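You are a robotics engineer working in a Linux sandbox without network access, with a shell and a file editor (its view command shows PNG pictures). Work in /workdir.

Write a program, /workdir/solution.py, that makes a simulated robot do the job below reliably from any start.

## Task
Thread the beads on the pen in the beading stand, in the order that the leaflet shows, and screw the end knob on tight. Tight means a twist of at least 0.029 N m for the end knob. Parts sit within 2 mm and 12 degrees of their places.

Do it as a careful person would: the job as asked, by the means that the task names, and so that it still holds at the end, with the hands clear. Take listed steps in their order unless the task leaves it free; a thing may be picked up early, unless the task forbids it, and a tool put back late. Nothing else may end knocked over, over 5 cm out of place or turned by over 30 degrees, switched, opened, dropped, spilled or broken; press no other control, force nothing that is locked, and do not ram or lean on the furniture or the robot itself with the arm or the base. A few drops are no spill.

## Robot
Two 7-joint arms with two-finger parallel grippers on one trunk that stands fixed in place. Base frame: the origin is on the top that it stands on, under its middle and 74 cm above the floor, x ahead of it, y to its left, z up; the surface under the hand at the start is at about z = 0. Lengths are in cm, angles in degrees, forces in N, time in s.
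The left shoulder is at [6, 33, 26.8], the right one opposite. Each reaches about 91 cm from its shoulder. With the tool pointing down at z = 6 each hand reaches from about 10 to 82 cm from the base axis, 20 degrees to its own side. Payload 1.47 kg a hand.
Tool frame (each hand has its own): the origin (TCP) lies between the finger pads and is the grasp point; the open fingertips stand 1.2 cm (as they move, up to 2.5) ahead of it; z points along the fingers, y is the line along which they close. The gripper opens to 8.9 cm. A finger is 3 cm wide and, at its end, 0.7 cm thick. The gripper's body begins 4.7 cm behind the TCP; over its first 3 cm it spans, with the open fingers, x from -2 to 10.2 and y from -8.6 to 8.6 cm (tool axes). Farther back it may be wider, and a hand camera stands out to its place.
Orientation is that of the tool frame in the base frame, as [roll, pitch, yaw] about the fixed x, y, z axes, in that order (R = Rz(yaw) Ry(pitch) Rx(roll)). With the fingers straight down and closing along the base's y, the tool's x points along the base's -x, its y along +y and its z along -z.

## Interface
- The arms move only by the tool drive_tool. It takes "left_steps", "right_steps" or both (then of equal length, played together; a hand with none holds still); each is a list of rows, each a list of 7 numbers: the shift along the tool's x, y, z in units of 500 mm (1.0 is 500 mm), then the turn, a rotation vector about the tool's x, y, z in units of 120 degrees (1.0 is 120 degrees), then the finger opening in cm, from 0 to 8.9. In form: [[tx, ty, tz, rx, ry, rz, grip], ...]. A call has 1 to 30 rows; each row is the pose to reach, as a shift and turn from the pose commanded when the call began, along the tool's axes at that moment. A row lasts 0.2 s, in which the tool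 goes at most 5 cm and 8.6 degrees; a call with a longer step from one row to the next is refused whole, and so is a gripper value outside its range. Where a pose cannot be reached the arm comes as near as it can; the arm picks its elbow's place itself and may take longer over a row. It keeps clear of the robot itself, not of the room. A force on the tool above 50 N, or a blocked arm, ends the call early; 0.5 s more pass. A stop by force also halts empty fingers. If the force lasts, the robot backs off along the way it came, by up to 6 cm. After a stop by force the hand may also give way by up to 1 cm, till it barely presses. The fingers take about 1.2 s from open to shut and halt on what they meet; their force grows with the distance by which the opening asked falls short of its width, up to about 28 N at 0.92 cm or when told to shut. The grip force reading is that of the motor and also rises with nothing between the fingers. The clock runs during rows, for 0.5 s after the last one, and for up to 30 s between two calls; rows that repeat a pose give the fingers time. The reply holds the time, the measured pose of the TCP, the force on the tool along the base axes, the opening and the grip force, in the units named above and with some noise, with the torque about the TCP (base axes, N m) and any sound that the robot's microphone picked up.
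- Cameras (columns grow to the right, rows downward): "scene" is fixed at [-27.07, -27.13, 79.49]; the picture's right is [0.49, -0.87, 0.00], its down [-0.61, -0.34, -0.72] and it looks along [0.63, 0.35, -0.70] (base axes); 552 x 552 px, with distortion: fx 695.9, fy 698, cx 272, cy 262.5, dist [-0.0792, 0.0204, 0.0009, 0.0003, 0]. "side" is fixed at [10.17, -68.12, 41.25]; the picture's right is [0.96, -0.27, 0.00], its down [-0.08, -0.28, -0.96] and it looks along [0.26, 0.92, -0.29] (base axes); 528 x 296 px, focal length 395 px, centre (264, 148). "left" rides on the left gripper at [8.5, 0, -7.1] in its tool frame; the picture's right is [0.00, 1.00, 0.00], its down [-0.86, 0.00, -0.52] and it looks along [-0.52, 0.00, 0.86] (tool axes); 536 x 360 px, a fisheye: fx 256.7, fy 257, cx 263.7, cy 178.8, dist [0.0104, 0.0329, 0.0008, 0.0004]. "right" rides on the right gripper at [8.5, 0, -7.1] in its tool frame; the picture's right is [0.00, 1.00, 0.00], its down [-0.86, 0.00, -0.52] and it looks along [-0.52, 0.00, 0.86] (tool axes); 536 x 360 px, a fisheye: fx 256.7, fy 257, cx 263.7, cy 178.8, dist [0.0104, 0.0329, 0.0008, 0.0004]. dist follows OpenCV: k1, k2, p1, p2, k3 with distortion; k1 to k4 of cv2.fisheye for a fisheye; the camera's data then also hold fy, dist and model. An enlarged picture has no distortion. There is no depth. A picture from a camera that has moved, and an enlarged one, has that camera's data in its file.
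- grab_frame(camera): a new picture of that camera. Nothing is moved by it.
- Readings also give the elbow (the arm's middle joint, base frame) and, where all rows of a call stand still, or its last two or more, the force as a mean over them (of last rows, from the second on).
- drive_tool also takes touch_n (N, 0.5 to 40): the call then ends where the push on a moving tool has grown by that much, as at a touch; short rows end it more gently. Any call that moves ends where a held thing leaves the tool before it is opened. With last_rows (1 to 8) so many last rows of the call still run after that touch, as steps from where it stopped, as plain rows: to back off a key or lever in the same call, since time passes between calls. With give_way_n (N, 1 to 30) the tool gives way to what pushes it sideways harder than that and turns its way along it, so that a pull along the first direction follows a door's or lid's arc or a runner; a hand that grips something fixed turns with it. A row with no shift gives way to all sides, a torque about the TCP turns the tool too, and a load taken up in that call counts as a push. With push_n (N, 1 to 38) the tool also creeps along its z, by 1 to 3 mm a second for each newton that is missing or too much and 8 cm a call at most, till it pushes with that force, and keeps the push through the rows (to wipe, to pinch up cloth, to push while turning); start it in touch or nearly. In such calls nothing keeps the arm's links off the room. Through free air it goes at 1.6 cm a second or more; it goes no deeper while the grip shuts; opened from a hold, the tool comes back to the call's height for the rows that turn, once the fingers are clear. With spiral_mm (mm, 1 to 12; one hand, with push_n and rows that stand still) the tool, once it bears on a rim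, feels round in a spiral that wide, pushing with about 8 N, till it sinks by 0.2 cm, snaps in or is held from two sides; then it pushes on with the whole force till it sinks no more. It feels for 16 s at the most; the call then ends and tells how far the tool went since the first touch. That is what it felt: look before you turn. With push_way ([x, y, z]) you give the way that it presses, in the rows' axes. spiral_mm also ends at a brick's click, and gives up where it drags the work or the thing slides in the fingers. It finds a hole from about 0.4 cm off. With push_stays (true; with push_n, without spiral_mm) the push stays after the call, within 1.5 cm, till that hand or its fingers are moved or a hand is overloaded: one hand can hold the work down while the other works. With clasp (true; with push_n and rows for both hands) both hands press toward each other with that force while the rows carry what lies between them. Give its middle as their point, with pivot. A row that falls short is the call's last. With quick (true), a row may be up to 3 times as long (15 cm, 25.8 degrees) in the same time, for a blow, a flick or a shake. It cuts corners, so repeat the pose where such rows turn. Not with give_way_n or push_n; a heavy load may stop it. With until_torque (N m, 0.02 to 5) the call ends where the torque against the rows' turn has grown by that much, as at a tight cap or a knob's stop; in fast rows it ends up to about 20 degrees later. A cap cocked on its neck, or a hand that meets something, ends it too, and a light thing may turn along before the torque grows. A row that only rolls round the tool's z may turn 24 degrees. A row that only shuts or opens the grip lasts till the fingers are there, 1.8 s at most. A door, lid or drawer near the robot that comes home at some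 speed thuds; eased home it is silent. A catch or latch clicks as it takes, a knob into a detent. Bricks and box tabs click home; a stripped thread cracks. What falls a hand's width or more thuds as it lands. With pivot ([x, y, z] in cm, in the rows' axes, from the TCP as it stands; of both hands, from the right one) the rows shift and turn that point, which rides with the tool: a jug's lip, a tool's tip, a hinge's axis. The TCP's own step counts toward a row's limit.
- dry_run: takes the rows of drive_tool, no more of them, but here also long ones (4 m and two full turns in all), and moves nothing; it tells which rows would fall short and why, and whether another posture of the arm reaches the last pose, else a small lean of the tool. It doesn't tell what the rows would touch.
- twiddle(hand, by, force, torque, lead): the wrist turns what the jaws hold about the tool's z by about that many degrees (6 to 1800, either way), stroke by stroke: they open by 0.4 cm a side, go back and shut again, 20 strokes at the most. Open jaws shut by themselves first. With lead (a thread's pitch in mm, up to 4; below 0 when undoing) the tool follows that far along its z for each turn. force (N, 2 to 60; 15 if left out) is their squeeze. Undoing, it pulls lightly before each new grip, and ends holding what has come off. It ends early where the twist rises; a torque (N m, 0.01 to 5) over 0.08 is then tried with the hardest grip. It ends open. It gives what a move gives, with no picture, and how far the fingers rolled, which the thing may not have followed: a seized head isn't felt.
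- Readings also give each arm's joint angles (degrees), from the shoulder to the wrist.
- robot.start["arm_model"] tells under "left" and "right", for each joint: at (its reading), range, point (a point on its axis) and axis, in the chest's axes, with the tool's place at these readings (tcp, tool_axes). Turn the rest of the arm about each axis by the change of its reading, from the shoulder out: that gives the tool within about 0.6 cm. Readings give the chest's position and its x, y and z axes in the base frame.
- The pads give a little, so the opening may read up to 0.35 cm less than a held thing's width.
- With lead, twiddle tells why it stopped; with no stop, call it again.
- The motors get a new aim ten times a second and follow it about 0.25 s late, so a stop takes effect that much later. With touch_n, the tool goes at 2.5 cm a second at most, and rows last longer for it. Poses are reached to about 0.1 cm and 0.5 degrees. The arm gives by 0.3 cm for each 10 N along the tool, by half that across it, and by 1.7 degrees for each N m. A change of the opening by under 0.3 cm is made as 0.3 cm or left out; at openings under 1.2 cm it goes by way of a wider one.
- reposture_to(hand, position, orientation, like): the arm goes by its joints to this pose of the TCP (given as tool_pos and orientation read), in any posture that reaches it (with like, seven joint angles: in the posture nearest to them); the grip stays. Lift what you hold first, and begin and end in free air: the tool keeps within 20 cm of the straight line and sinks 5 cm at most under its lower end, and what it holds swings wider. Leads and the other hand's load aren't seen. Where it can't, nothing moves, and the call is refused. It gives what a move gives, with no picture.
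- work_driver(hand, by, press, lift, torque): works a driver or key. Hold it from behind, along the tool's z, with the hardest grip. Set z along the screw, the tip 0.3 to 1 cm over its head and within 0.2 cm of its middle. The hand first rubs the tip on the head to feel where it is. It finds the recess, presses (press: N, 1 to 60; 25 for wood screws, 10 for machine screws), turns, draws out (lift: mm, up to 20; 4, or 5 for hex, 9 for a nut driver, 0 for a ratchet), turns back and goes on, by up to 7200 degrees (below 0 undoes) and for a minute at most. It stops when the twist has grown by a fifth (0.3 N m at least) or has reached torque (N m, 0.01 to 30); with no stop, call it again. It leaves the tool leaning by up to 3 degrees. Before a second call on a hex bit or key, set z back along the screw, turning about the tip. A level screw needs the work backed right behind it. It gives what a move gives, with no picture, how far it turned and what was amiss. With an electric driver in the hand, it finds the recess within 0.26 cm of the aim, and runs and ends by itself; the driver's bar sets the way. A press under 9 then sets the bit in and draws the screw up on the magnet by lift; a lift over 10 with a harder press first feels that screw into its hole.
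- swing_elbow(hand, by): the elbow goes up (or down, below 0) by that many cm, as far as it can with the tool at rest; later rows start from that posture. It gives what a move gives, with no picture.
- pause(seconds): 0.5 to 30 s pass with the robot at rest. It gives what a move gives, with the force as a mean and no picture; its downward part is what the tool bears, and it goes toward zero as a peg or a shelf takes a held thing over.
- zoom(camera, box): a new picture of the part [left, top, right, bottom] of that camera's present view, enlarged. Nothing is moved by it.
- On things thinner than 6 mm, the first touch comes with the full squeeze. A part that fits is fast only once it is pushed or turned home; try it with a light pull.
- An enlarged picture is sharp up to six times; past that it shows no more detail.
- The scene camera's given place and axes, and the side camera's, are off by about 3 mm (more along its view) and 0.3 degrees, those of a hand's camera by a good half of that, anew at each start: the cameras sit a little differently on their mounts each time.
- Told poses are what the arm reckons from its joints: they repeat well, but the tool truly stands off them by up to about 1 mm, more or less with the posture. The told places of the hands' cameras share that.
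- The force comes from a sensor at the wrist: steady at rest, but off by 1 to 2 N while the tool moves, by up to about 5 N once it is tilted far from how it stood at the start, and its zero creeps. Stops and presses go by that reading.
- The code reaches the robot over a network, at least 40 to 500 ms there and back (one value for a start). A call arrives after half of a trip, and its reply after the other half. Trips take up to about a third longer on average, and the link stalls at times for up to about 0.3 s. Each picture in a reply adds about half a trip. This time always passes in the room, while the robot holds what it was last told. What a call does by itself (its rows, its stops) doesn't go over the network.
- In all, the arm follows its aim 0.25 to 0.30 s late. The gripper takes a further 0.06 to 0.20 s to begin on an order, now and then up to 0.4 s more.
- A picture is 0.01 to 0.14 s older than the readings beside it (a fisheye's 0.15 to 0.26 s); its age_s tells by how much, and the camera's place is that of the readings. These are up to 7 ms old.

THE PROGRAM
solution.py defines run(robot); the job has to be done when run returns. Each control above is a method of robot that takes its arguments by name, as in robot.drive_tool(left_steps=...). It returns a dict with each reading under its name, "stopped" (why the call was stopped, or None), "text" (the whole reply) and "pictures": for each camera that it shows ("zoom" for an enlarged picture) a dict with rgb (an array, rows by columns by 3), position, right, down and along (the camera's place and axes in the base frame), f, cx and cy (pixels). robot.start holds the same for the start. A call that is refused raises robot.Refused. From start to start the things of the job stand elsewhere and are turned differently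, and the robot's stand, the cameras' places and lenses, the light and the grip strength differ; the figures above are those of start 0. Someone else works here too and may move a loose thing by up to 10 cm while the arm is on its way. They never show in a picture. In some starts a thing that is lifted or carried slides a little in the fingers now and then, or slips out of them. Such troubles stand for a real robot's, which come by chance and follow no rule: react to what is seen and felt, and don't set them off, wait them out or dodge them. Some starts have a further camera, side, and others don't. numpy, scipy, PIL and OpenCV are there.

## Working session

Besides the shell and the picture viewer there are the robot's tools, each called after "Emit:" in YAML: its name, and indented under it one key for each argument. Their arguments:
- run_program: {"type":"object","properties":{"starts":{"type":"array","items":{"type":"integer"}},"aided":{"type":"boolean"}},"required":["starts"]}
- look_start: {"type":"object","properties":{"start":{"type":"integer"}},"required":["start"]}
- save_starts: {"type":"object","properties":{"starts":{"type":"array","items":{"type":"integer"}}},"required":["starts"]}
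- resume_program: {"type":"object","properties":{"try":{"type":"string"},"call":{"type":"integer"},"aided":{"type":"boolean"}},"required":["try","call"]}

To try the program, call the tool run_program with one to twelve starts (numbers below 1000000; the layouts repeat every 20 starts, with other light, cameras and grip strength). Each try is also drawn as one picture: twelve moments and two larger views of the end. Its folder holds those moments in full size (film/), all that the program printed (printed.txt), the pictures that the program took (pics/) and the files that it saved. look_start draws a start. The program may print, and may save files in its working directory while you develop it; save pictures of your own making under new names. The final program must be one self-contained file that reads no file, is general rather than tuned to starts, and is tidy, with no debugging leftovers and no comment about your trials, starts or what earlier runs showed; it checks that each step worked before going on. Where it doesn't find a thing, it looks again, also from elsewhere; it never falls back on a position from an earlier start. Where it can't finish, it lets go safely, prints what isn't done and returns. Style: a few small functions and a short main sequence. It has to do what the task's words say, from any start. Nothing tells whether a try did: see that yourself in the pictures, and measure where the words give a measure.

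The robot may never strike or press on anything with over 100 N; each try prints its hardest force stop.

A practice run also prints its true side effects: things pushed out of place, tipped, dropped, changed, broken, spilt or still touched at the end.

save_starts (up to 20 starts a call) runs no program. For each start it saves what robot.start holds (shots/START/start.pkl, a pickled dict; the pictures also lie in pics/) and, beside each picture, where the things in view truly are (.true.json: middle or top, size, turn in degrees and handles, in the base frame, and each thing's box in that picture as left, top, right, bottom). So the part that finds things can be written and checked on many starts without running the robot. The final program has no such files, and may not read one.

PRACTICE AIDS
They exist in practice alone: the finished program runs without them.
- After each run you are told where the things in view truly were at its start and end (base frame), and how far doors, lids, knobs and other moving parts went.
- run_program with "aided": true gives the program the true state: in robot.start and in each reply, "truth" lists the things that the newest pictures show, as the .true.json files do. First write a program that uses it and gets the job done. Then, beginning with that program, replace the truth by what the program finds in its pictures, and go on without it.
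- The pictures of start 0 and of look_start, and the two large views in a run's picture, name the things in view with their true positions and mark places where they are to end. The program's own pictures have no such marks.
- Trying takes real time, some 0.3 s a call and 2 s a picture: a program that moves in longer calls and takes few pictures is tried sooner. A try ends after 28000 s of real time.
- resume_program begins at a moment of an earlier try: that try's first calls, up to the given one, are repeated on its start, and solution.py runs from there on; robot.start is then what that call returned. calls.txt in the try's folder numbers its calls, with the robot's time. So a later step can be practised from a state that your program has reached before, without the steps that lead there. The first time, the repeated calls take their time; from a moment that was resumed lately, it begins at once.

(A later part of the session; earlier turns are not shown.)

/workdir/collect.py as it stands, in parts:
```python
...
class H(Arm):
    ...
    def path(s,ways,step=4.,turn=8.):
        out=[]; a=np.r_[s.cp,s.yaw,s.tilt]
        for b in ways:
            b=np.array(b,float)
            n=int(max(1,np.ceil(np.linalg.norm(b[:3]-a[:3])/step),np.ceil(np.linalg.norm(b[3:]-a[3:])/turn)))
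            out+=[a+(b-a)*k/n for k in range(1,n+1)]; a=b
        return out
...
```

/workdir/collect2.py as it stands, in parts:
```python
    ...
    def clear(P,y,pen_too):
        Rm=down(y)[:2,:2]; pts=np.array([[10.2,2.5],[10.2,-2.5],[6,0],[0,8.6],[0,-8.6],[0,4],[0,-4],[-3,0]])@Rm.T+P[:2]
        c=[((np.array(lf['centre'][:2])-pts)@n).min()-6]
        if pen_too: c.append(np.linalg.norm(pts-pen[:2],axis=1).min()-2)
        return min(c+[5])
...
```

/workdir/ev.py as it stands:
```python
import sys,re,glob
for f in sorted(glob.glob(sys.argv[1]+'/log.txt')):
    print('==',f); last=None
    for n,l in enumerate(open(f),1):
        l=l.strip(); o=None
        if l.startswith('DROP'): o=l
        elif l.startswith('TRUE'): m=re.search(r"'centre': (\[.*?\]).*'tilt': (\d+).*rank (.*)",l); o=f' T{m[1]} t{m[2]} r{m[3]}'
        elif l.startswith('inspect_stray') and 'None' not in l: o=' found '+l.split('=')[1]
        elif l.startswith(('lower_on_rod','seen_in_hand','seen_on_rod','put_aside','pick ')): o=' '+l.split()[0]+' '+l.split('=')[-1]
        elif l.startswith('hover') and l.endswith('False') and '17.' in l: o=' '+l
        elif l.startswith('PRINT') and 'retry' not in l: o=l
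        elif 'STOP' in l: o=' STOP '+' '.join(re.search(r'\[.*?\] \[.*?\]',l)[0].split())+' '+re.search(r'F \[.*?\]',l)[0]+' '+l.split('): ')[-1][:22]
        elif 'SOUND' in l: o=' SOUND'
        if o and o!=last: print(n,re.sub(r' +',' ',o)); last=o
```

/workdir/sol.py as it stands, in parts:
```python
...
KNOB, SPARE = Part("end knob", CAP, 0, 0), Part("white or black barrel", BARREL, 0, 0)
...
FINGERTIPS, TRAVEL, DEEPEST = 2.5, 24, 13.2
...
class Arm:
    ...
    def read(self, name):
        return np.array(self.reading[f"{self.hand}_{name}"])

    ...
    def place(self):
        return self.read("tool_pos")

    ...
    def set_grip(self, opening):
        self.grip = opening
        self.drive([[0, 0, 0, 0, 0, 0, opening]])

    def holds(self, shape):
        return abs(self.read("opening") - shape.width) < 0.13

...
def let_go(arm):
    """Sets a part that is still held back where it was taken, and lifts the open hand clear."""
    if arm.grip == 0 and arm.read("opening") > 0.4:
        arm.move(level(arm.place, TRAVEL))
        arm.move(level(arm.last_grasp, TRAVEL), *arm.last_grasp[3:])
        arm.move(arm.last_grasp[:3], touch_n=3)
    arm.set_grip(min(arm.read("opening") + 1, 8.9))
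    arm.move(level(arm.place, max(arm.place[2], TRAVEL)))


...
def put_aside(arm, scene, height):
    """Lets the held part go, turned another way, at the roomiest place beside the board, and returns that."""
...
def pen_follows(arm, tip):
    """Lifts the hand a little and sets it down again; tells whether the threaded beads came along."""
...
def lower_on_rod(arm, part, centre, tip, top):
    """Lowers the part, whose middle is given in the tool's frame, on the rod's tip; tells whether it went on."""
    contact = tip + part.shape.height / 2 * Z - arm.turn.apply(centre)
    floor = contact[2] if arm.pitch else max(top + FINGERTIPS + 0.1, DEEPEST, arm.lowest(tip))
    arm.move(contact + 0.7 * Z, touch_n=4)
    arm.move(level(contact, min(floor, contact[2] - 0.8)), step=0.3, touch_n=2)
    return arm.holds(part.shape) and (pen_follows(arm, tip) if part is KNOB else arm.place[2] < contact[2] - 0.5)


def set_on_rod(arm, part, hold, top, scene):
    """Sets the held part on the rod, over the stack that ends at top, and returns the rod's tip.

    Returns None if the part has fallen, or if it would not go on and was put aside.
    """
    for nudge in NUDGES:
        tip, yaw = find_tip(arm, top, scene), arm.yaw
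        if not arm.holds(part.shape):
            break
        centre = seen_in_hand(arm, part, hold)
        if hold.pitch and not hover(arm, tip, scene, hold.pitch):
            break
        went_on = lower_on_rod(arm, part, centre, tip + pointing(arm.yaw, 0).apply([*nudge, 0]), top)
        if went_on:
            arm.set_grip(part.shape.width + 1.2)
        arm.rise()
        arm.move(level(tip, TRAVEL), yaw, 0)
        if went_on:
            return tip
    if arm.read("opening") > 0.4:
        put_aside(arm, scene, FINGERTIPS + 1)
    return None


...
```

View /workdir/runs/038_start502/film.png

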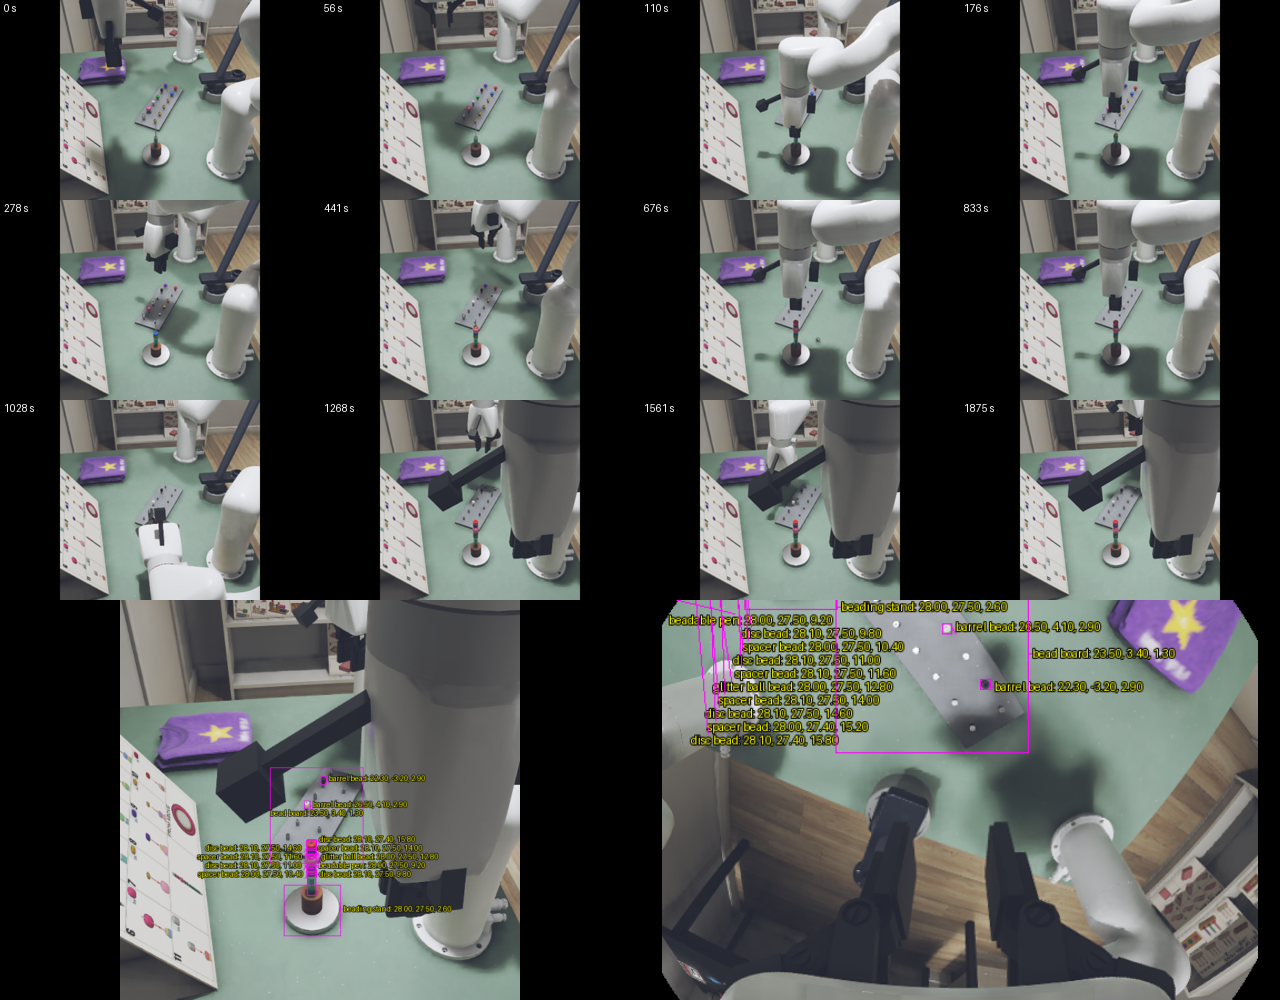

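```bash
cd /workdir && ls runs/038_start502/z | sed -n '140,165p'; cat runs/038_start502/printed.txt | tail -5; cat shim_full.py; cat cfg.json
```

```text
070_find_tip.pkl
071_seen_in_hand.jpg
071_seen_in_hand.pkl
072_seen_on_rod.jpg
072_seen_on_rod.pkl
073_survey.jpg
073_survey.pkl
074_likely_places.jpg
074_likely_places.pkl
075_inspect.jpg
075_inspect.pkl
076_inspect.jpg
076_inspect.pkl
077_find_tip.jpg
077_find_tip.pkl
078_find_tip.jpg
078_find_tip.pkl
079_seen_in_hand.jpg
079_seen_in_hand.pkl
080_seen_on_rod.jpg
080_seen_on_rod.pkl
081_survey.jpg
081_survey.pkl
082_likely_places.jpg
082_likely_places.pkl
083_inspect.jpg
The other hand takes over: the end knob is not on the rod.
Stopped: the end knob could not be picked up. Not done: end knob.
import sys; sys.path.insert(0,'/workdir')
import importlib, dev, numpy as np, json
importlib.reload(dev)
CFG=json.load(open('/workdir/cfg.json'))
def main(S,robot,log,st):
    globals().update({k:v for k,v in S.items() if not k.startswith('__') and k!='run'})
    rng=np.random.default_rng(int(abs(robot.start['left_tool_pos'][0])*100)+CFG['seed'])
    import os; left=dict(CFG['drops'].get(os.getcwd()[-3:],{'end knob':1})); real=S['set_on_rod']
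    def drop(arm,part,scene):
        way=level(scene[STAND].place,24)-arm.place; a=arm.place+way*rng.uniform(0,0.5)+rng.normal(0,1.5,3)*[1,1,0]
        pitch=-rng.uniform(*CFG['pitch']); arm.move(a,pitch=pitch)
        poses=arm.line(arm.pose,arm.pose+np.r_[3*way/norm(way),0,0],0.75,6); arm.grip=part.shape.width+1.2
        arm.drive(arm.rows(poses)); arm.set_grip(0); arm.move(arm.place,pitch=0); log('DROP',part.name,a,round(pitch))
    def wrapped(arm,part,hold,top,scene):
        if left.get(part.name,0): left[part.name]-=1; drop(arm,part,scene)
        return real(arm,part,hold,top,scene)
    S['set_on_rod']=wrapped
    sp=S['stray_places']
    def told(arm,part,scene):
        P=sp(arm,part,scene); key={'end knob':'knob','pink ball':'ball','gold spacer':'spacer'}.get(part.name,'disc')
        for q in [q for q in st['truth'] or [] if key in q['name'] and q['centre'][2]<2.42]: log('TRUE',q,'rank',[i for i,p in enumerate(P) if norm((p-q['centre'])[:2])<1])
        return P
    S['stray_places']=told
    S['run'](robot)
def run(robot): dev.run(robot,main)
{"seed":3,"pitch":[15,45],"drops":{"503":{"blue disc":1},"506":{"gold spacer":1},"517":{"pink ball":1},"519":{"red disc":1}}}
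```

```bash
cd /workdir && ls runs/038_start502/pics | tail -400 | grep -v json | sed -n '1,5p'; ls runs/038_start502/pics | wc -l; ls runs/038_start502/z | grep jpg | sed -n '145,158p'; cat mont.py
```

```text
123_zoom.png
128_zoom.png
131_zoom.png
144_zoom.png
146_zoom.png
484
145_inspect.jpg
146_inspect.jpg
147_inspect.jpg
148_survey.jpg
149_stray_places.jpg
150_inspect_stray.jpg
151_inspect_stray.jpg
152_find_tip.jpg
153_find_tip.jpg
154_survey.jpg
155_find_tip.jpg
156_find_tip.jpg
157_find_tip.jpg
158_find_tip.jpg
import sys,cv2,numpy as np,os
def mont(out,files,cols=3,size=536):
    ims=[]
    for f in files:
        im=cv2.imread(f) if isinstance(f,str) else f
        s=size/max(im.shape[:2]); im=cv2.resize(im,None,fx=s,fy=s,interpolation=cv2.INTER_AREA if s<1 else cv2.INTER_CUBIC)
        c=np.zeros((size,size,3),np.uint8); c[:im.shape[0],:im.shape[1]]=im[:size,:size]
        if isinstance(f,str): cv2.putText(c,os.path.basename(f)[:-4],(4,16),0,0.5,(0,255,255),1)
        ims.append(c)
    while len(ims)%cols: ims.append(np.zeros((size,size,3),np.uint8))
    cv2.imwrite(out,np.vstack([np.hstack(ims[i:i+cols]) for i in range(0,len(ims),cols)]))
if __name__=='__main__': mont(sys.argv[1],sys.argv[4:],int(sys.argv[2]),int(sys.argv[3]))
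```

```bash
cd /workdir && d=runs/038_start502; python3 mont.py v/m.png 3 420 $d/z/150_inspect_stray.jpg $d/z/152_find_tip.jpg $d/z/153_find_tip.jpg $d/z/154_survey.jpg $d/film/08_1028s.png $d/film/11_1875s.png; ls $d/pics | grep -v json | sort -n | awk -F_ '$1>600 && $1<660' | tr '\n' ' '
```

```text
605_zoom.png 607_zoom.png 609_zoom.png 616_zoom.png 618_zoom.png 631_left.png 632_zoom.png 637_zoom.png 639_zoom.png 647_zoom.png 649_zoom.png 656_zoom.png 658_zoom.png 
```

View /workdir/v/m.png

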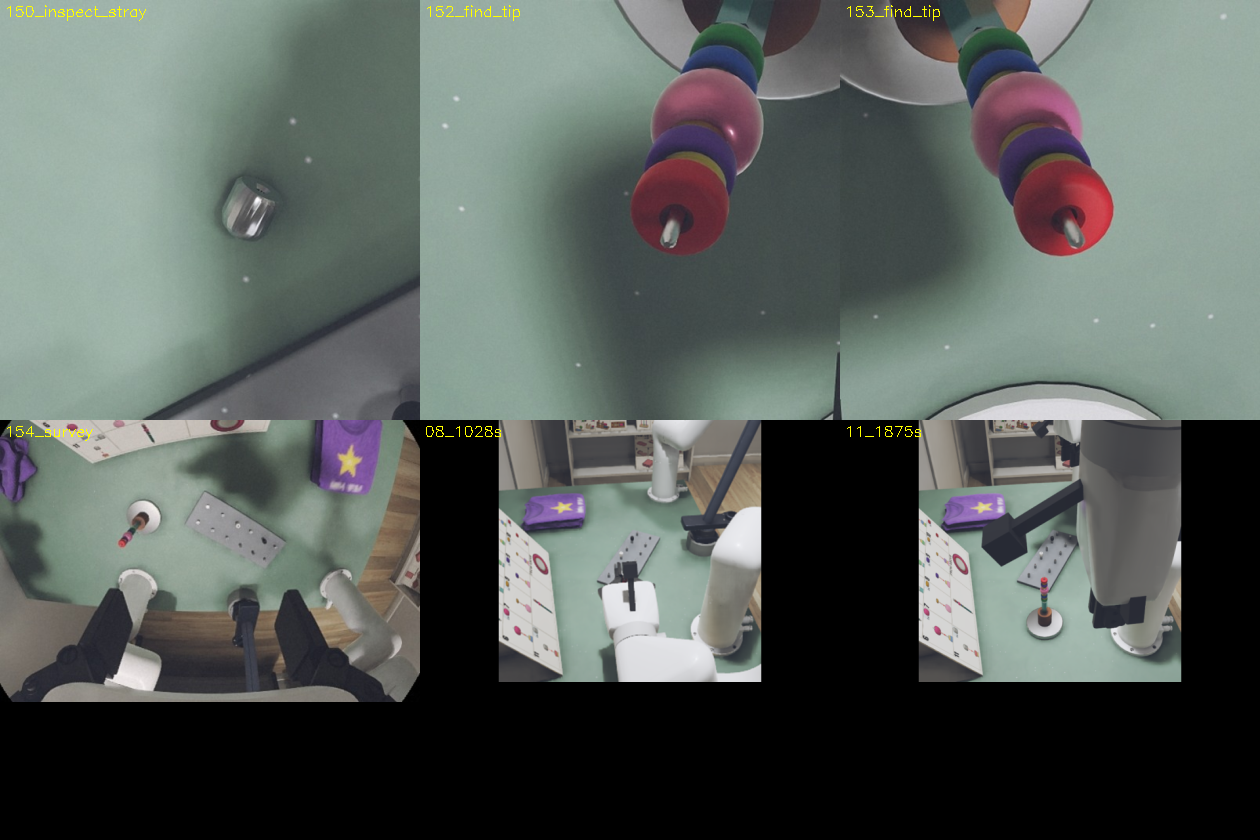

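```bash
cd /workdir && cp sol.py sol_v9.py && python3 - <<'E'
s=open('sol.py').read()
def rep(a,b):
    global s
    assert s.count(a)==1,a
    s=s.replace(a,b)
rep('''    """Sets a part that is still held back where it was taken, and lifts the open hand clear."""
    if arm.grip == 0 and arm.read("opening") > 0.4:
''','''    """Sets whatever is in the shut fingers back where it was taken, and lifts the open hand clear."""
    if arm.grip == 0:
''')
rep('''    arm.set_grip(min(arm.read("opening") + 1, 8.9))
''','''    arm.set_grip(np.clip(arm.read("opening") + 1, 2.3, 8.9))
''')
rep('''    """Lowers the part, whose middle is given in the tool's frame, on the rod's tip; tells whether it went on."""
''','''    """Lowers the part, whose middle is given in the tool's frame, on the rod's tip.

    Tells whether it went on; one that has slipped out of the fingers on the way down may have done so too.
    """
''')
rep('''    return arm.holds(part.shape) and (pen_follows(arm, tip) if part is KNOB else arm.place[2] < contact[2] - 0.5)
''','''    if not arm.holds(part.shape):
        return arm.read("opening") < 0.4
    return pen_follows(arm, tip) if part is KNOB else arm.place[2] < contact[2] - 0.5
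''')
rep('''    Returns None if the part has fallen, or if it would not go on and was put aside.
''','''    Returns None, with the fingers emptied beside the board, if the part has left the pads or would not go on.
''')
rep('''    if arm.read("opening") > 0.4:
        put_aside(arm, scene, FINGERTIPS + 1)
    return None
''','''    put_aside(arm, scene, FINGERTIPS + 1)
    return None
''')
open('sol.py','w').write(s)
E
diff sol_v9.py sol.py; cat dev.py; cat shim.py
```

```text
589,590c589,590
<     """Sets a part that is still held back where it was taken, and lifts the open hand clear."""
<     if arm.grip == 0 and arm.read("opening") > 0.4:
---
>     """Sets whatever is in the shut fingers back where it was taken, and lifts the open hand clear."""
>     if arm.grip == 0:
594c594
<     arm.set_grip(min(arm.read("opening") + 1, 8.9))
---
>     arm.set_grip(np.clip(arm.read("opening") + 1, 2.3, 8.9))
714c714,717
<     """Lowers the part, whose middle is given in the tool's frame, on the rod's tip; tells whether it went on."""
---
>     """Lowers the part, whose middle is given in the tool's frame, on the rod's tip.
> 
>     Tells whether it went on; one that has slipped out of the fingers on the way down may have done so too.
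>     """
719c722,724
<     return arm.holds(part.shape) and (pen_follows(arm, tip) if part is KNOB else arm.place[2] < contact[2] - 0.5)
---
>     if not arm.holds(part.shape):
>         return arm.read("opening") < 0.4
>     return pen_follows(arm, tip) if part is KNOB else arm.place[2] < contact[2] - 0.5
725c730
<     Returns None if the part has fallen, or if it would not go on and was put aside.
---
>     Returns None, with the fingers emptied beside the board, if the part has left the pads or would not go on.
741,742c746
<     if arm.read("opening") > 0.4:
<         put_aside(arm, scene, FINGERTIPS + 1)
---
>     put_aside(arm, scene, FINGERTIPS + 1)
"""Dev harness: runs sol.py with logging and picture saving."""
import sys,os,pickle,time,traceback,inspect,importlib
sys.path.insert(0,'/workdir')
import numpy as np, cv2
np.set_printoptions(suppress=True,precision=2,linewidth=250)
def instrument(S,robot):
    f=open('log.txt','w'); os.makedirs('z',exist_ok=True); st=dict(n=0,calls=0,truth=None,t0=time.time(),known={})
    def log(*a): print(*a,file=f,flush=True)
    def fmt(x):
        if isinstance(x,S['Part']): return x.name
        if isinstance(x,S['Outline']): return x.name
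        if isinstance(x,S['Shape']): return ([k for k,v in S.items() if v is x and k.isupper()]+['ROD'])[0]
        if isinstance(x,(float,np.floating)): return f'{x:.3f}'
        if isinstance(x,np.ndarray): return str(x) if x.size<13 else '..'
        if isinstance(x,dict) or isinstance(x,S['Arm']): return ''
        if isinstance(x,(list,tuple)): return '('+' '.join(fmt(y) for y in x)+')'
        return str(x)
    class Proxy:
        Refused=robot.Refused; start=robot.start
        def __getattr__(s,name):
            def call(**kw):
                try: r=getattr(robot,name)(**kw)
                except robot.Refused as e: log('REFUSED',name,e); raise
                st['calls']+=1
                if r.get('truth'): st['truth']=r['truth']
                if name=='dry_run':
                    if 'every row' not in r['text']: log('      dry',r['text'][:160].replace('\n',' '))
                    return r
                h=kw.get('hand') or kw.get('camera') or ('left' if 'left_steps' in kw else 'right' if 'right_steps' in kw else st.get('h','left')); st['h']=h
                if name in('drive_tool','reposture_to','pause'):
                    extra=[(k,v) for k,v in r.items() if not k.startswith(('left','right','chest')) and k not in('text','pictures','truth','time','stopped') and not k.startswith(('head','stopped'))]
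                    log(f"    #{st['calls']} {name[:5]} {h[0]} t{r['time']}",r[h+'_tool_pos'],r[h+'_orientation'],'F',r[h+'_force'],'Tz',r[h+'_wrist_torque'][2],'op',r[h+'_opening'],'j',np.round(r[h+'_joint angles']).astype(int),('STOP '+r['stopped']) if r['stopped'] else '',('SOUND '+str(extra)) if extra else '')
                return r
            return call
    def wrap(name):
        fn=S[name]
        def w(*a,**k):
            if name in BIG: log(f'{name}>',*[fmt(x) for x in a])
            r=fn(*a,**k); 
            if name=='fit_shape' and inspect.stack()[1].function in('likeness','stray_places','fit_lie'): return r
            if name=='likeness': return r
            log(f'  {name}',*[fmt(x) for x in a],'=',fmt(r)); return r
        S[name]=w
    BIG=('thread','fasten','calibrate','pick','set_on_rod','screw_down','read_leaflet')
    for n in BIG+('fit_shape','match_outline','match_leaflet','hover','find_tip','inspect','likely_places','free_yaws','needs_right_arm','change_arms','seen_on_rod','let_go','seen_in_hand','pen_follows','stray_places','inspect_stray','reachable','grasp','lower_on_rod','fit_lie','put_aside'):
        if n in S: wrap(n)
    ic=S['icon_colours']
    def icw(*a,**k):
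        r=ic(*a,**k); log('  icons',np.angle(r,deg=True).round(),abs(r)); return r
    S['icon_colours']=icw
    A=S['Arm']
    nm=S['norm']
    def nw(*a,**k):
        r=nm(*a,**k)
        if sys._getframe(1).f_code.co_name=='pen_follows': log('RATIO',round(float(r),3))
        return r
    S['norm']=nw
    def saver(name):
        fn=getattr(A,name)
        def w(self,*a,**k):
            c=fn(self,*a,**k); st['n']+=1; fs=[q.function for q in inspect.stack()[1:4] if q.function not in('look_twice','w')]; tag=f"z/{st['n']:03d}_{fs[0].strip('<>')}"
            pickle.dump(dict(c,args=a,p=self.place,R=self.turn.as_matrix(),truth=st['truth'],err=self.camera_error.copy(),op=self.read('opening')),open(tag+'.pkl','wb')); cv2.imwrite(tag+'.jpg',c['rgb'][:,:,::-1],[1,92]); log('    pic',tag,fmt(a)); return c
        setattr(A,name,w)
    saver('frame'); saver('zoom')
    S['print']=lambda *a:(log('PRINT',*a),print(*a))
    return Proxy(),log,st
def load_sol(path='/workdir/sol.py'):
    S={'__name__':'sol'}; src=open(path).read(); open('sol_used.py','w').write(src); exec(compile(src,path,'exec'),S); return S
def run(robot,main=None):
    S=load_sol(); p,log,st=instrument(S,robot)
    try: (main or (lambda S,p,log,st:S['run'](p)))(S,p,log,st)
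    except Exception: log('EXC',traceback.format_exc()); print('EXC',traceback.format_exc()[-400:])
    log('END calls',st['calls'],'pics',st['n'],'real',round(time.time()-st['t0']))
import sys; sys.path.insert(0,'/workdir')
import importlib, dev
importlib.reload(dev)
def run(robot): dev.run(robot)
```

```bash
cd /workdir && cat > shim_slip.py <<'E'
import sys; sys.path.insert(0,'/workdir')
import importlib, dev, shim_full, os
importlib.reload(dev); importlib.reload(shim_full)
def main(S,robot,log,st):
    A=S['Arm']; real=A.move; left=[1]
    def move(self,place,*a,**k):
        r=real(self,place,*a,**k)
        if left[0] and k.get('step')==0.3 and k.get('touch_n')==2:
            left[0]=0; self.set_grip(2.7); self.set_grip(0); log('DROP on rod')
        return r
    A.move=move
    S['run'](robot)
def run(robot): dev.run(robot,main if os.getcwd()[-3:]=='520' else shim_full.main)
E
echo '{"seed":4,"pitch":[15,45],"drops":{"523":{"purple disc":1},"525":{"gold spacer":1}}}' > cfg.json; cp shim_slip.py solution.py
```

```text
(no output)
```

Emit:
run_program:
  starts: [520,523,525,502]
  aided: true

```text
start 520: the program ran to its end; ended at 858 s after 515 calls; force stops 0; side effects: none; picture: runs/039_start520/film.png
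truly, at the start (base frame, cm): beadable pen middle [23.0, 22.5, 9.2], turned -90.0 degrees; disc bead middle [24.7, -1.2, 2.6], turned 107.0 degrees; spacer bead middle [16.6, 9.5, 2.5], turned 107.0 degrees; disc bead middle [21.6, -6.6, 2.6], turned 107.0 degrees; spacer bead middle [17.9, 5.4, 2.5], turned 107.0 degrees; glitter ball bead middle [22.3, 6.8, 3.1], turned 107.0 degrees; spacer bead middle [19.1, 1.4, 2.5], turned 107.0 degrees; disc bead middle [27.2, -9.2, 2.6], turned 107.0 degrees; spacer bead middle [20.4, -2.6, 2.5], turned 107.0 degrees; disc bead middle [22.8, -10.6, 2.6], turned 107.0 degrees; end knob middle [21.0, 10.8, 2.9], turned 107.0 degrees; barrel bead middle [26.0, -5.2, 2.9], turned 107.0 degrees; folded purple t-shirt middle [43.0, -28.0, 3.1], turned -89.0 degrees; folded purple t-shirt middle [44.0, -27.5, 1.0], turned -91.0 degrees; beading leaflet middle [51.8, 26.1, 13.3], turned -96.0 degrees; barrel bead middle [23.5, 2.8, 2.9], turned 107.0 degrees
truly, at the end (base frame, cm): beadable pen middle [23.0, 22.5, 9.2], turned -96.0 degrees; disc bead middle [23.1, 22.5, 9.8], turned 123.0 degrees; spacer bead middle [23.1, 22.5, 10.4], turned 168.0 degrees; disc bead middle [23.0, 22.5, 11.0], turned 138.0 degrees; spacer bead middle [23.0, 22.5, 11.6], turned 85.0 degrees; glitter ball bead middle [23.0, 22.5, 12.8], turned 123.0 degrees; spacer bead middle [23.0, 22.5, 14.0], turned 115.0 degrees; disc bead middle [23.1, 22.5, 14.6], turned 129.0 degrees; spacer bead middle [23.0, 22.5, 15.2], turned 131.0 degrees; disc bead middle [23.0, 22.5, 15.8], turned 133.0 degrees; end knob middle [23.0, 22.5, 16.9], turned 64.0 degrees; beading stand middle [23.0, 22.5, 2.6], turned -90.0 degrees; barrel bead middle [23.5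, 2.8, 2.9], turned 107.0 degrees; beading leaflet middle [51.8, 26.1, 13.3], turned -96.0 degrees; bead board middle [21.9, 0.1, 1.3], turned -73.0 degrees; barrel bead middle [26.0, -5.2, 2.9], turned 107.0 degrees
The beads are threaded and the end knob is tight.

start 523: the program ran to its end; ended at 917 s after 635 calls; force stops 0; side effects: none; picture: runs/039_start523/film.png
truly, at the start (base frame, cm): beadable pen middle [28.0, 17.5, 9.2], turned -90.0 degrees; disc bead middle [26.2, -7.4, 2.6], turned 99.0 degrees; spacer bead middle [19.8, 4.3, 2.5], turned 99.0 degrees; disc bead middle [22.3, -12.3, 2.6], turned 99.0 degrees; spacer bead middle [20.4, 0.2, 2.5], turned 99.0 degrees; glitter ball bead middle [25.0, 0.9, 3.1], turned 99.0 degrees; spacer bead middle [21.1, -4.0, 2.5], turned 99.0 degrees; disc bead middle [27.5, -15.7, 2.6], turned 99.0 degrees; spacer bead middle [21.7, -8.1, 2.5], turned 99.0 degrees; disc bead middle [22.9, -16.4, 2.6], turned 99.0 degrees; end knob middle [24.4, 5.0, 2.9], turned 99.0 degrees; beading leaflet middle [55.1, 17.2, 13.3], turned -94.0 degrees; barrel bead middle [26.9, -11.6, 2.9], turned 99.0 degrees; beading stand middle [28.0, 17.5, 2.6], turned -90.0 degrees; barrel bead middle [25.6, -3.3, 2.9], turned 99.0 degrees; folded purple t-shirt middle [48.0, -32.9, 3.1], turned -89.0 degrees
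truly, at the end (base frame, cm): beadable pen middle [28.0, 17.5, 9.2], turned -97.0 degrees; disc bead middle [27.9, 17.5, 9.8], turned 116.0 degrees; spacer bead middle [28.0, 17.5, 10.4], turned 136.0 degrees; disc bead middle [28.0, 17.5, 11.0], turned 117.0 degrees; spacer bead middle [28.0, 17.5, 11.6], turned 119.0 degrees; glitter ball bead middle [28.0, 17.5, 12.8], turned 119.0 degrees; spacer bead middle [28.0, 17.5, 14.0], turned 104.0 degrees; disc bead middle [28.0, 17.5, 14.6], turned -3.0 degrees; spacer bead middle [28.0, 17.5, 15.2], turned 105.0 degrees; disc bead middle [28.0, 17.5, 15.8], turned 119.0 degrees; end knob middle [28.0, 17.5, 16.9], turned 70.0 degrees; beading stand middle [28.0, 17.5, 2.6], turned -90.0 degrees; beading leaflet middle [55.2, 17.2, 13.3], turned -94.0 degrees; barrel bead middle [25.7, -3.3, 2.9], turned 99.0 degrees; bead board middle [23.7, -5.7, 1.3], turned -81.0 degrees; barrel bead middle [26.9, -11.6, 2.9], turned 99.0 degrees
The beads are threaded and the end knob is tight.

start 525: the program ran to its end; ended at 968 s after 696 calls; force stops 0; side effects: none; picture: runs/039_start525/film.png
truly, at the start (base frame, cm): beadable pen middle [18.0, 27.5, 9.2], turned -90.0 degrees; disc bead middle [24.7, 2.2, 2.6], turned 76.0 degrees; spacer bead middle [23.3, 15.5, 2.5], turned 76.0 degrees; disc bead middle [19.2, -0.8, 2.6], turned 76.0 degrees; spacer bead middle [22.3, 11.4, 2.5], turned 76.0 degrees; glitter ball bead middle [26.7, 10.3, 3.1], turned 76.0 degrees; spacer bead middle [21.2, 7.4, 2.5], turned 76.0 degrees; disc bead middle [22.6, -6.0, 2.6], turned 76.0 degrees; spacer bead middle [20.2, 3.3, 2.5], turned 76.0 degrees; disc bead middle [18.1, -4.8, 2.6], turned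 76.0 degrees; end knob middle [27.8, 14.4, 2.9], turned 76.0 degrees; beading leaflet middle [42.7, 28.9, 13.3], turned -90.0 degrees; folded purple t-shirt middle [38.0, -23.0, 3.1], turned -89.0 degrees; barrel bead middle [23.6, -1.9, 2.9], turned 76.0 degrees; beading stand middle [18.0, 27.5, 2.6], turned -90.0 degrees; barrel bead middle [25.7, 6.2, 2.9], turned 76.0 degrees
truly, at the end (base frame, cm): beadable pen middle [18.0, 27.5, 9.2], turned -96.0 degrees; disc bead middle [18.0, 27.6, 9.8], turned -6.0 degrees; spacer bead middle [18.0, 27.5, 15.2], turned 88.0 degrees; disc bead middle [18.0, 27.6, 11.0], turned 1.0 degrees; spacer bead middle [18.0, 27.6, 10.4], turned -17.0 degrees; glitter ball bead middle [18.0, 27.5, 12.8], turned -90.0 degrees; spacer bead middle [18.0, 27.5, 11.6], turned -22.0 degrees; disc bead middle [18.0, 27.5, 14.6], turned -11.0 degrees; spacer bead middle [18.0, 27.6, 14.0], turned -18.0 degrees; disc bead middle [18.0, 27.5, 15.8], turned 21.0 degrees; end knob middle [18.0, 27.5, 16.9], turned -160.0 degrees; beading stand middle [18.0, 27.5, 2.6], turned -90.0 degrees; beading leaflet middle [42.7, 28.9, 13.3], turned -90.0 degrees; barrel bead middle [25.7, 6.2, 2.9], turned 76.0 degrees; bead board middle [23.0, 4.8, 1.3], turned -104.0 degrees; barrel bead middle [23.6, -1.9, 2.9], turned 76.0 degrees
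The beads are threaded and the end knob is tight.

start 502: the program ran to its end; ended at 2632 s after 1408 calls; force stops 0; side effects: none; picture: runs/039_start502/film.png
truly, at the start (base frame, cm): beadable pen middle [28.0, 27.5, 9.2], turned -90.0 degrees; disc bead middle [24.4, 0.4, 2.6], turned 60.0 degrees; spacer bead middle [26.8, 13.6, 2.5], turned 60.0 degrees; disc bead middle [18.3, -0.9, 2.6], turned 60.0 degrees; spacer bead middle [24.7, 10.0, 2.5], turned 60.0 degrees; glitter ball bead middle [28.6, 7.7, 3.1], turned 60.0 degrees; spacer bead middle [22.5, 6.4, 2.5], turned 60.0 degrees; disc bead middle [20.1, -6.8, 2.6], turned 60.0 degrees; spacer bead middle [20.4, 2.8, 2.5], turned 60.0 degrees; disc bead middle [16.1, -4.5, 2.6], turned 60.0 degrees; end knob middle [30.7, 11.3, 2.9], turned 60.0 degrees; beading leaflet middle [55.5, 20.4, 13.3], turned -82.0 degrees; beading stand middle [28.0, 27.5, 2.6], turned -90.0 degrees; folded purple t-shirt middle [48.0, -22.9, 3.1], turned -89.0 degrees; barrel bead middle [22.2, -3.2, 2.9], turned 60.0 degrees; barrel bead middle [26.5, 4.0, 2.9], turned 60.0 degrees
truly, at the end (base frame, cm): beadable pen middle [28.0, 27.5, 9.2], turned -90.0 degrees; disc bead middle [28.0, 27.5, 9.8], turned 88.0 degrees; disc bead middle [28.0, 27.5, 11.0], turned 94.0 degrees; spacer bead middle [28.0, 27.5, 11.6], turned 94.0 degrees; glitter ball bead middle [28.1, 27.5, 12.8], turned 3.0 degrees; spacer bead middle [28.0, 27.6, 14.0], turned 49.0 degrees; disc bead middle [28.0, 27.5, 14.6], turned 65.0 degrees; spacer bead middle [28.1, 27.5, 15.2], turned 48.0 degrees; disc bead middle [28.1, 27.5, 15.8], turned 132.0 degrees; end knob middle [29.5, -4.0, 0.7], turned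 -171.0 degrees; barrel bead middle [22.2, -3.1, 2.9], turned 60.0 degrees; barrel bead middle [26.5, 4.1, 2.9], turned 60.0 degrees; bead board middle [23.4, 3.4, 1.3], turned -120.0 degrees; folded purple t-shirt middle [48.0, -22.9, 3.1], turned -89.0 degrees; folded purple t-shirt middle [49.0, -22.5, 1.0], turned -91.0 degrees; beading leaflet middle [55.5, 20.4, 13.3], turned -82.0 degrees
The other hand takes over: the pink ball is not on the rod.
Stopped: the end knob is not on the rod. Not done: end knob.
```

```bash
cd /workdir && python3 ev.py runs/039_start502 | cut -c1-170 | head -150
```

```text
== runs/039_start502/log.txt
75  pick ([-0.03 -0.01 1.41] 0)
91  seen_in_hand [-0.03 0.09 1.42]
94  lower_on_rod True
102  seen_on_rod True
134  pick ([-0.03 0. 1.53] 0)
150  seen_in_hand [-0.03 0.08 1.53]
153  lower_on_rod True
161  seen_on_rod True
193  pick ([0.05 0.02 1.37] 0)
209  seen_in_hand [0.05 0.07 1.38]
212  lower_on_rod True
220  seen_on_rod True
252  pick ([-0.06 0.04 1.59] 0)
268  seen_in_hand [-0.05 0.09 1.59]
271  lower_on_rod True
279  seen_on_rod True
311  pick ([-0.03 0.01 0.92] 0)
334  put_aside [28.25 -6.2 1.5 ]
402  T[28.2, -6.2, 0.9] t0 r[0, 1]
416  found ([28.36 -6.23 0.89] 0 0)
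425  pick ([-0.04 0.02 1.68] 0)
428  STOP [28.2, 11.84, 23.91] [179.7, 0.2, -35.2] F [0.1, 0.3, -0.4] the held thing left th
450  put_aside [28.47 -6.02 1.5 ]
518  T[28.4, 4.7, 1.9] t70 r[0]
532  found ([28.55 4.65 2. ] 70 300)
538  STOP [28.54, 4.66, 3.86] [179.9, -0.1, 8.7] F [-0.1, 0.2, 0.9] the force on the tool 
557  put_aside [28.46 -6.04 0.64]
572  found ([28.47 -5.12 1. ] 70 230)
583  pick ([-0.7 -0.03 1.56] -70)
599  seen_in_hand [-0.66 0.1 1.56]
604  STOP [27.77, 28.61, 19.06] [179.5, -70.2, -73.8] F [-0.8, 0.7, 1.2] the force on the tool 
605  lower_on_rod False
622  seen_in_hand [-0.71 0.11 1.56]
627  STOP [27.77, 28.78, 19.1] [-179.6, -70.3, -74.8] F [-0.8, 0.3, 0.3] the force on the tool 
628  lower_on_rod False
652  put_aside [28.46 -6.03 1.5 ]
654 PRINT The other hand takes over: the pink ball is not on the rod.
761  T[28.1, -5.4, 0.9] t70 r[0]
775  found ([28.14 -5.36 1. ] 70 300)
796  pick ([ 0.7 -0.01 1.54] 70)
812  seen_in_hand [ 0.7 -0. 1.54]
863  hover [28.05 27.5 17. ] 70 = False
873  put_aside [29.62 -3.44 1.5 ]
941  T[29.6, -4.1, 0.9] t110 r[0]
955  found ([29.66 -4.14 0.89] 0 0)
959  STOP [29.67, -4.16, 2.53] [179.9, 0.1, 50.5] F [0.3, 0.0, 0.7] the force on the tool 
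964  pick ([-0.01 -0.02 1.69] 0)
980  seen_in_hand [-0.05 -0.05 1.69]
982  STOP [28.05, 27.56, 19.4] [-180.0, -0.1, 70.1] F [-0.2, -0.2, 0.6] the force on the tool 
983  lower_on_rod False
1000  seen_in_hand [-0.05 -0.01 1.69]
1002  STOP [28.01, 27.3, 19.41] [-179.8, 0.1, 70.1] F [0.3, 0.0, 0.8] the force on the tool 
1003  lower_on_rod False
1020  seen_in_hand [-0.06 0.01 1.69]
1022  STOP [28.04, 27.7, 19.41] [-179.6, 0.1, 70.1] F [-0.6, 0.1, 1.2] the force on the tool 
1023  lower_on_rod False
1040  seen_in_hand [-0.06 -0.03 1.69]
1042  STOP [28.2, 27.6, 19.4] [180.0, -0.2, 70.2] F [0.3, 0.3, 0.8] the force on the tool 
1043  lower_on_rod False
1060  seen_in_hand [-0.04 -0.02 1.69]
1062  STOP [27.9, 27.55, 19.42] [-179.7, -0.3, 70.2] F [0.1, 0.2, 0.7] the force on the tool 
1063  lower_on_rod False
1080  seen_in_hand [-0.07 -0.02 1.69]
1082  STOP [28.03, 27.32, 19.41] [-179.7, -0.3, 70.2] F [0.1, 0.0, 0.9] the force on the tool 
1083  lower_on_rod False
1100  seen_in_hand [-0.06 -0.02 1.69]
1102  STOP [28.17, 27.86, 19.39] [-180.0, 0.1, 69.9] F [0.3, 0.0, 0.9] the force on the tool 
1103  lower_on_rod False
1115  put_aside [29.62 -3.43 1.5 ]
1183  T[29.7, -3.5, 0.9] t110 r[0]
1197  found ([29.73 -3.54 1. ] 70 340)
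1218  pick ([-0.74 0.01 1.58] -70)
1234  seen_in_hand [-0.76 0.01 1.58]
1239  STOP [27.56, 26.43, 19.11] [179.6, -69.7, 70.3] F [0.1, -0.6, -0.9] the force on the tool 
1240  lower_on_rod False
1258  seen_in_hand [-0.97 -0. 1.38]
1263  STOP [27.67, 26.45, 19.14] [178.8, -69.8, 71.3] F [-0.2, -1.0, -0.1] the force on the tool 
1264  lower_on_rod False
1282  seen_in_hand [-1.11 -0.02 1.24]
1288  lower_on_rod True
1296  seen_on_rod True
1328  pick ([ 0.04 -0.02 1.51] 0)
1344  seen_in_hand [ 0.02 -0.01 1.51]
1347  lower_on_rod True
1355  seen_on_rod True
1387  pick ([-0.1 -0.02 1.4 ] 0)
1403  seen_in_hand [-0.1 -0.01 1.4 ]
1406  lower_on_rod True
1414  seen_on_rod True
1446  pick ([-0.02 0.03 1.56] 0)
1462  seen_in_hand [-0.03 -0. 1.56]
1465  lower_on_rod True
1473  seen_on_rod True
1505  pick ([-0.01 0.04 1.41] 0)
1521  seen_in_hand [0.02 0.01 1.41]
1524  lower_on_rod True
1532  seen_on_rod True
1564  pick ([-0.03 0. 1.62] 0)
1566  SOUND
1569 DROP end knob [28.18 17.7 24.04] -21
1592  put_aside [29.44 -3.86 1.5 ]
1660  T[34.5, 22.5, 0.6] t90 r[]
1904  T[34.5, 22.5, 0.6] t90 r[2]
1946  found ([34.38 22.46 0.64] 90 30)
1975  put_aside [28.12 -6.03 0.64]
1990  found ([28.27 -6.25 0.64] 90 310)
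2009  pick ([0.73 0. 1.95] 90)
2025  seen_in_hand [0.73 0.02 1.95]
2071  hover [28.03 27.55 17. ] 90 = False
2081  put_aside [29.63 -3.43 1.5 ]
2149  T[30.1, -2.8, 0.6] t90 r[3]
2205  found ([30.13 -2.87 0.64] 90 230)
2222  pick ([0.67 0.02 1.94] 90)
2238  seen_in_hand [0.7 0.05 1.94]
2284  hover [28.02 27.54 17. ] 90 = False
2294  put_aside [29.63 -3.43 1.5 ]
2296 PRINT Stopped: the end knob is not on the rod. Not done: end knob.
```

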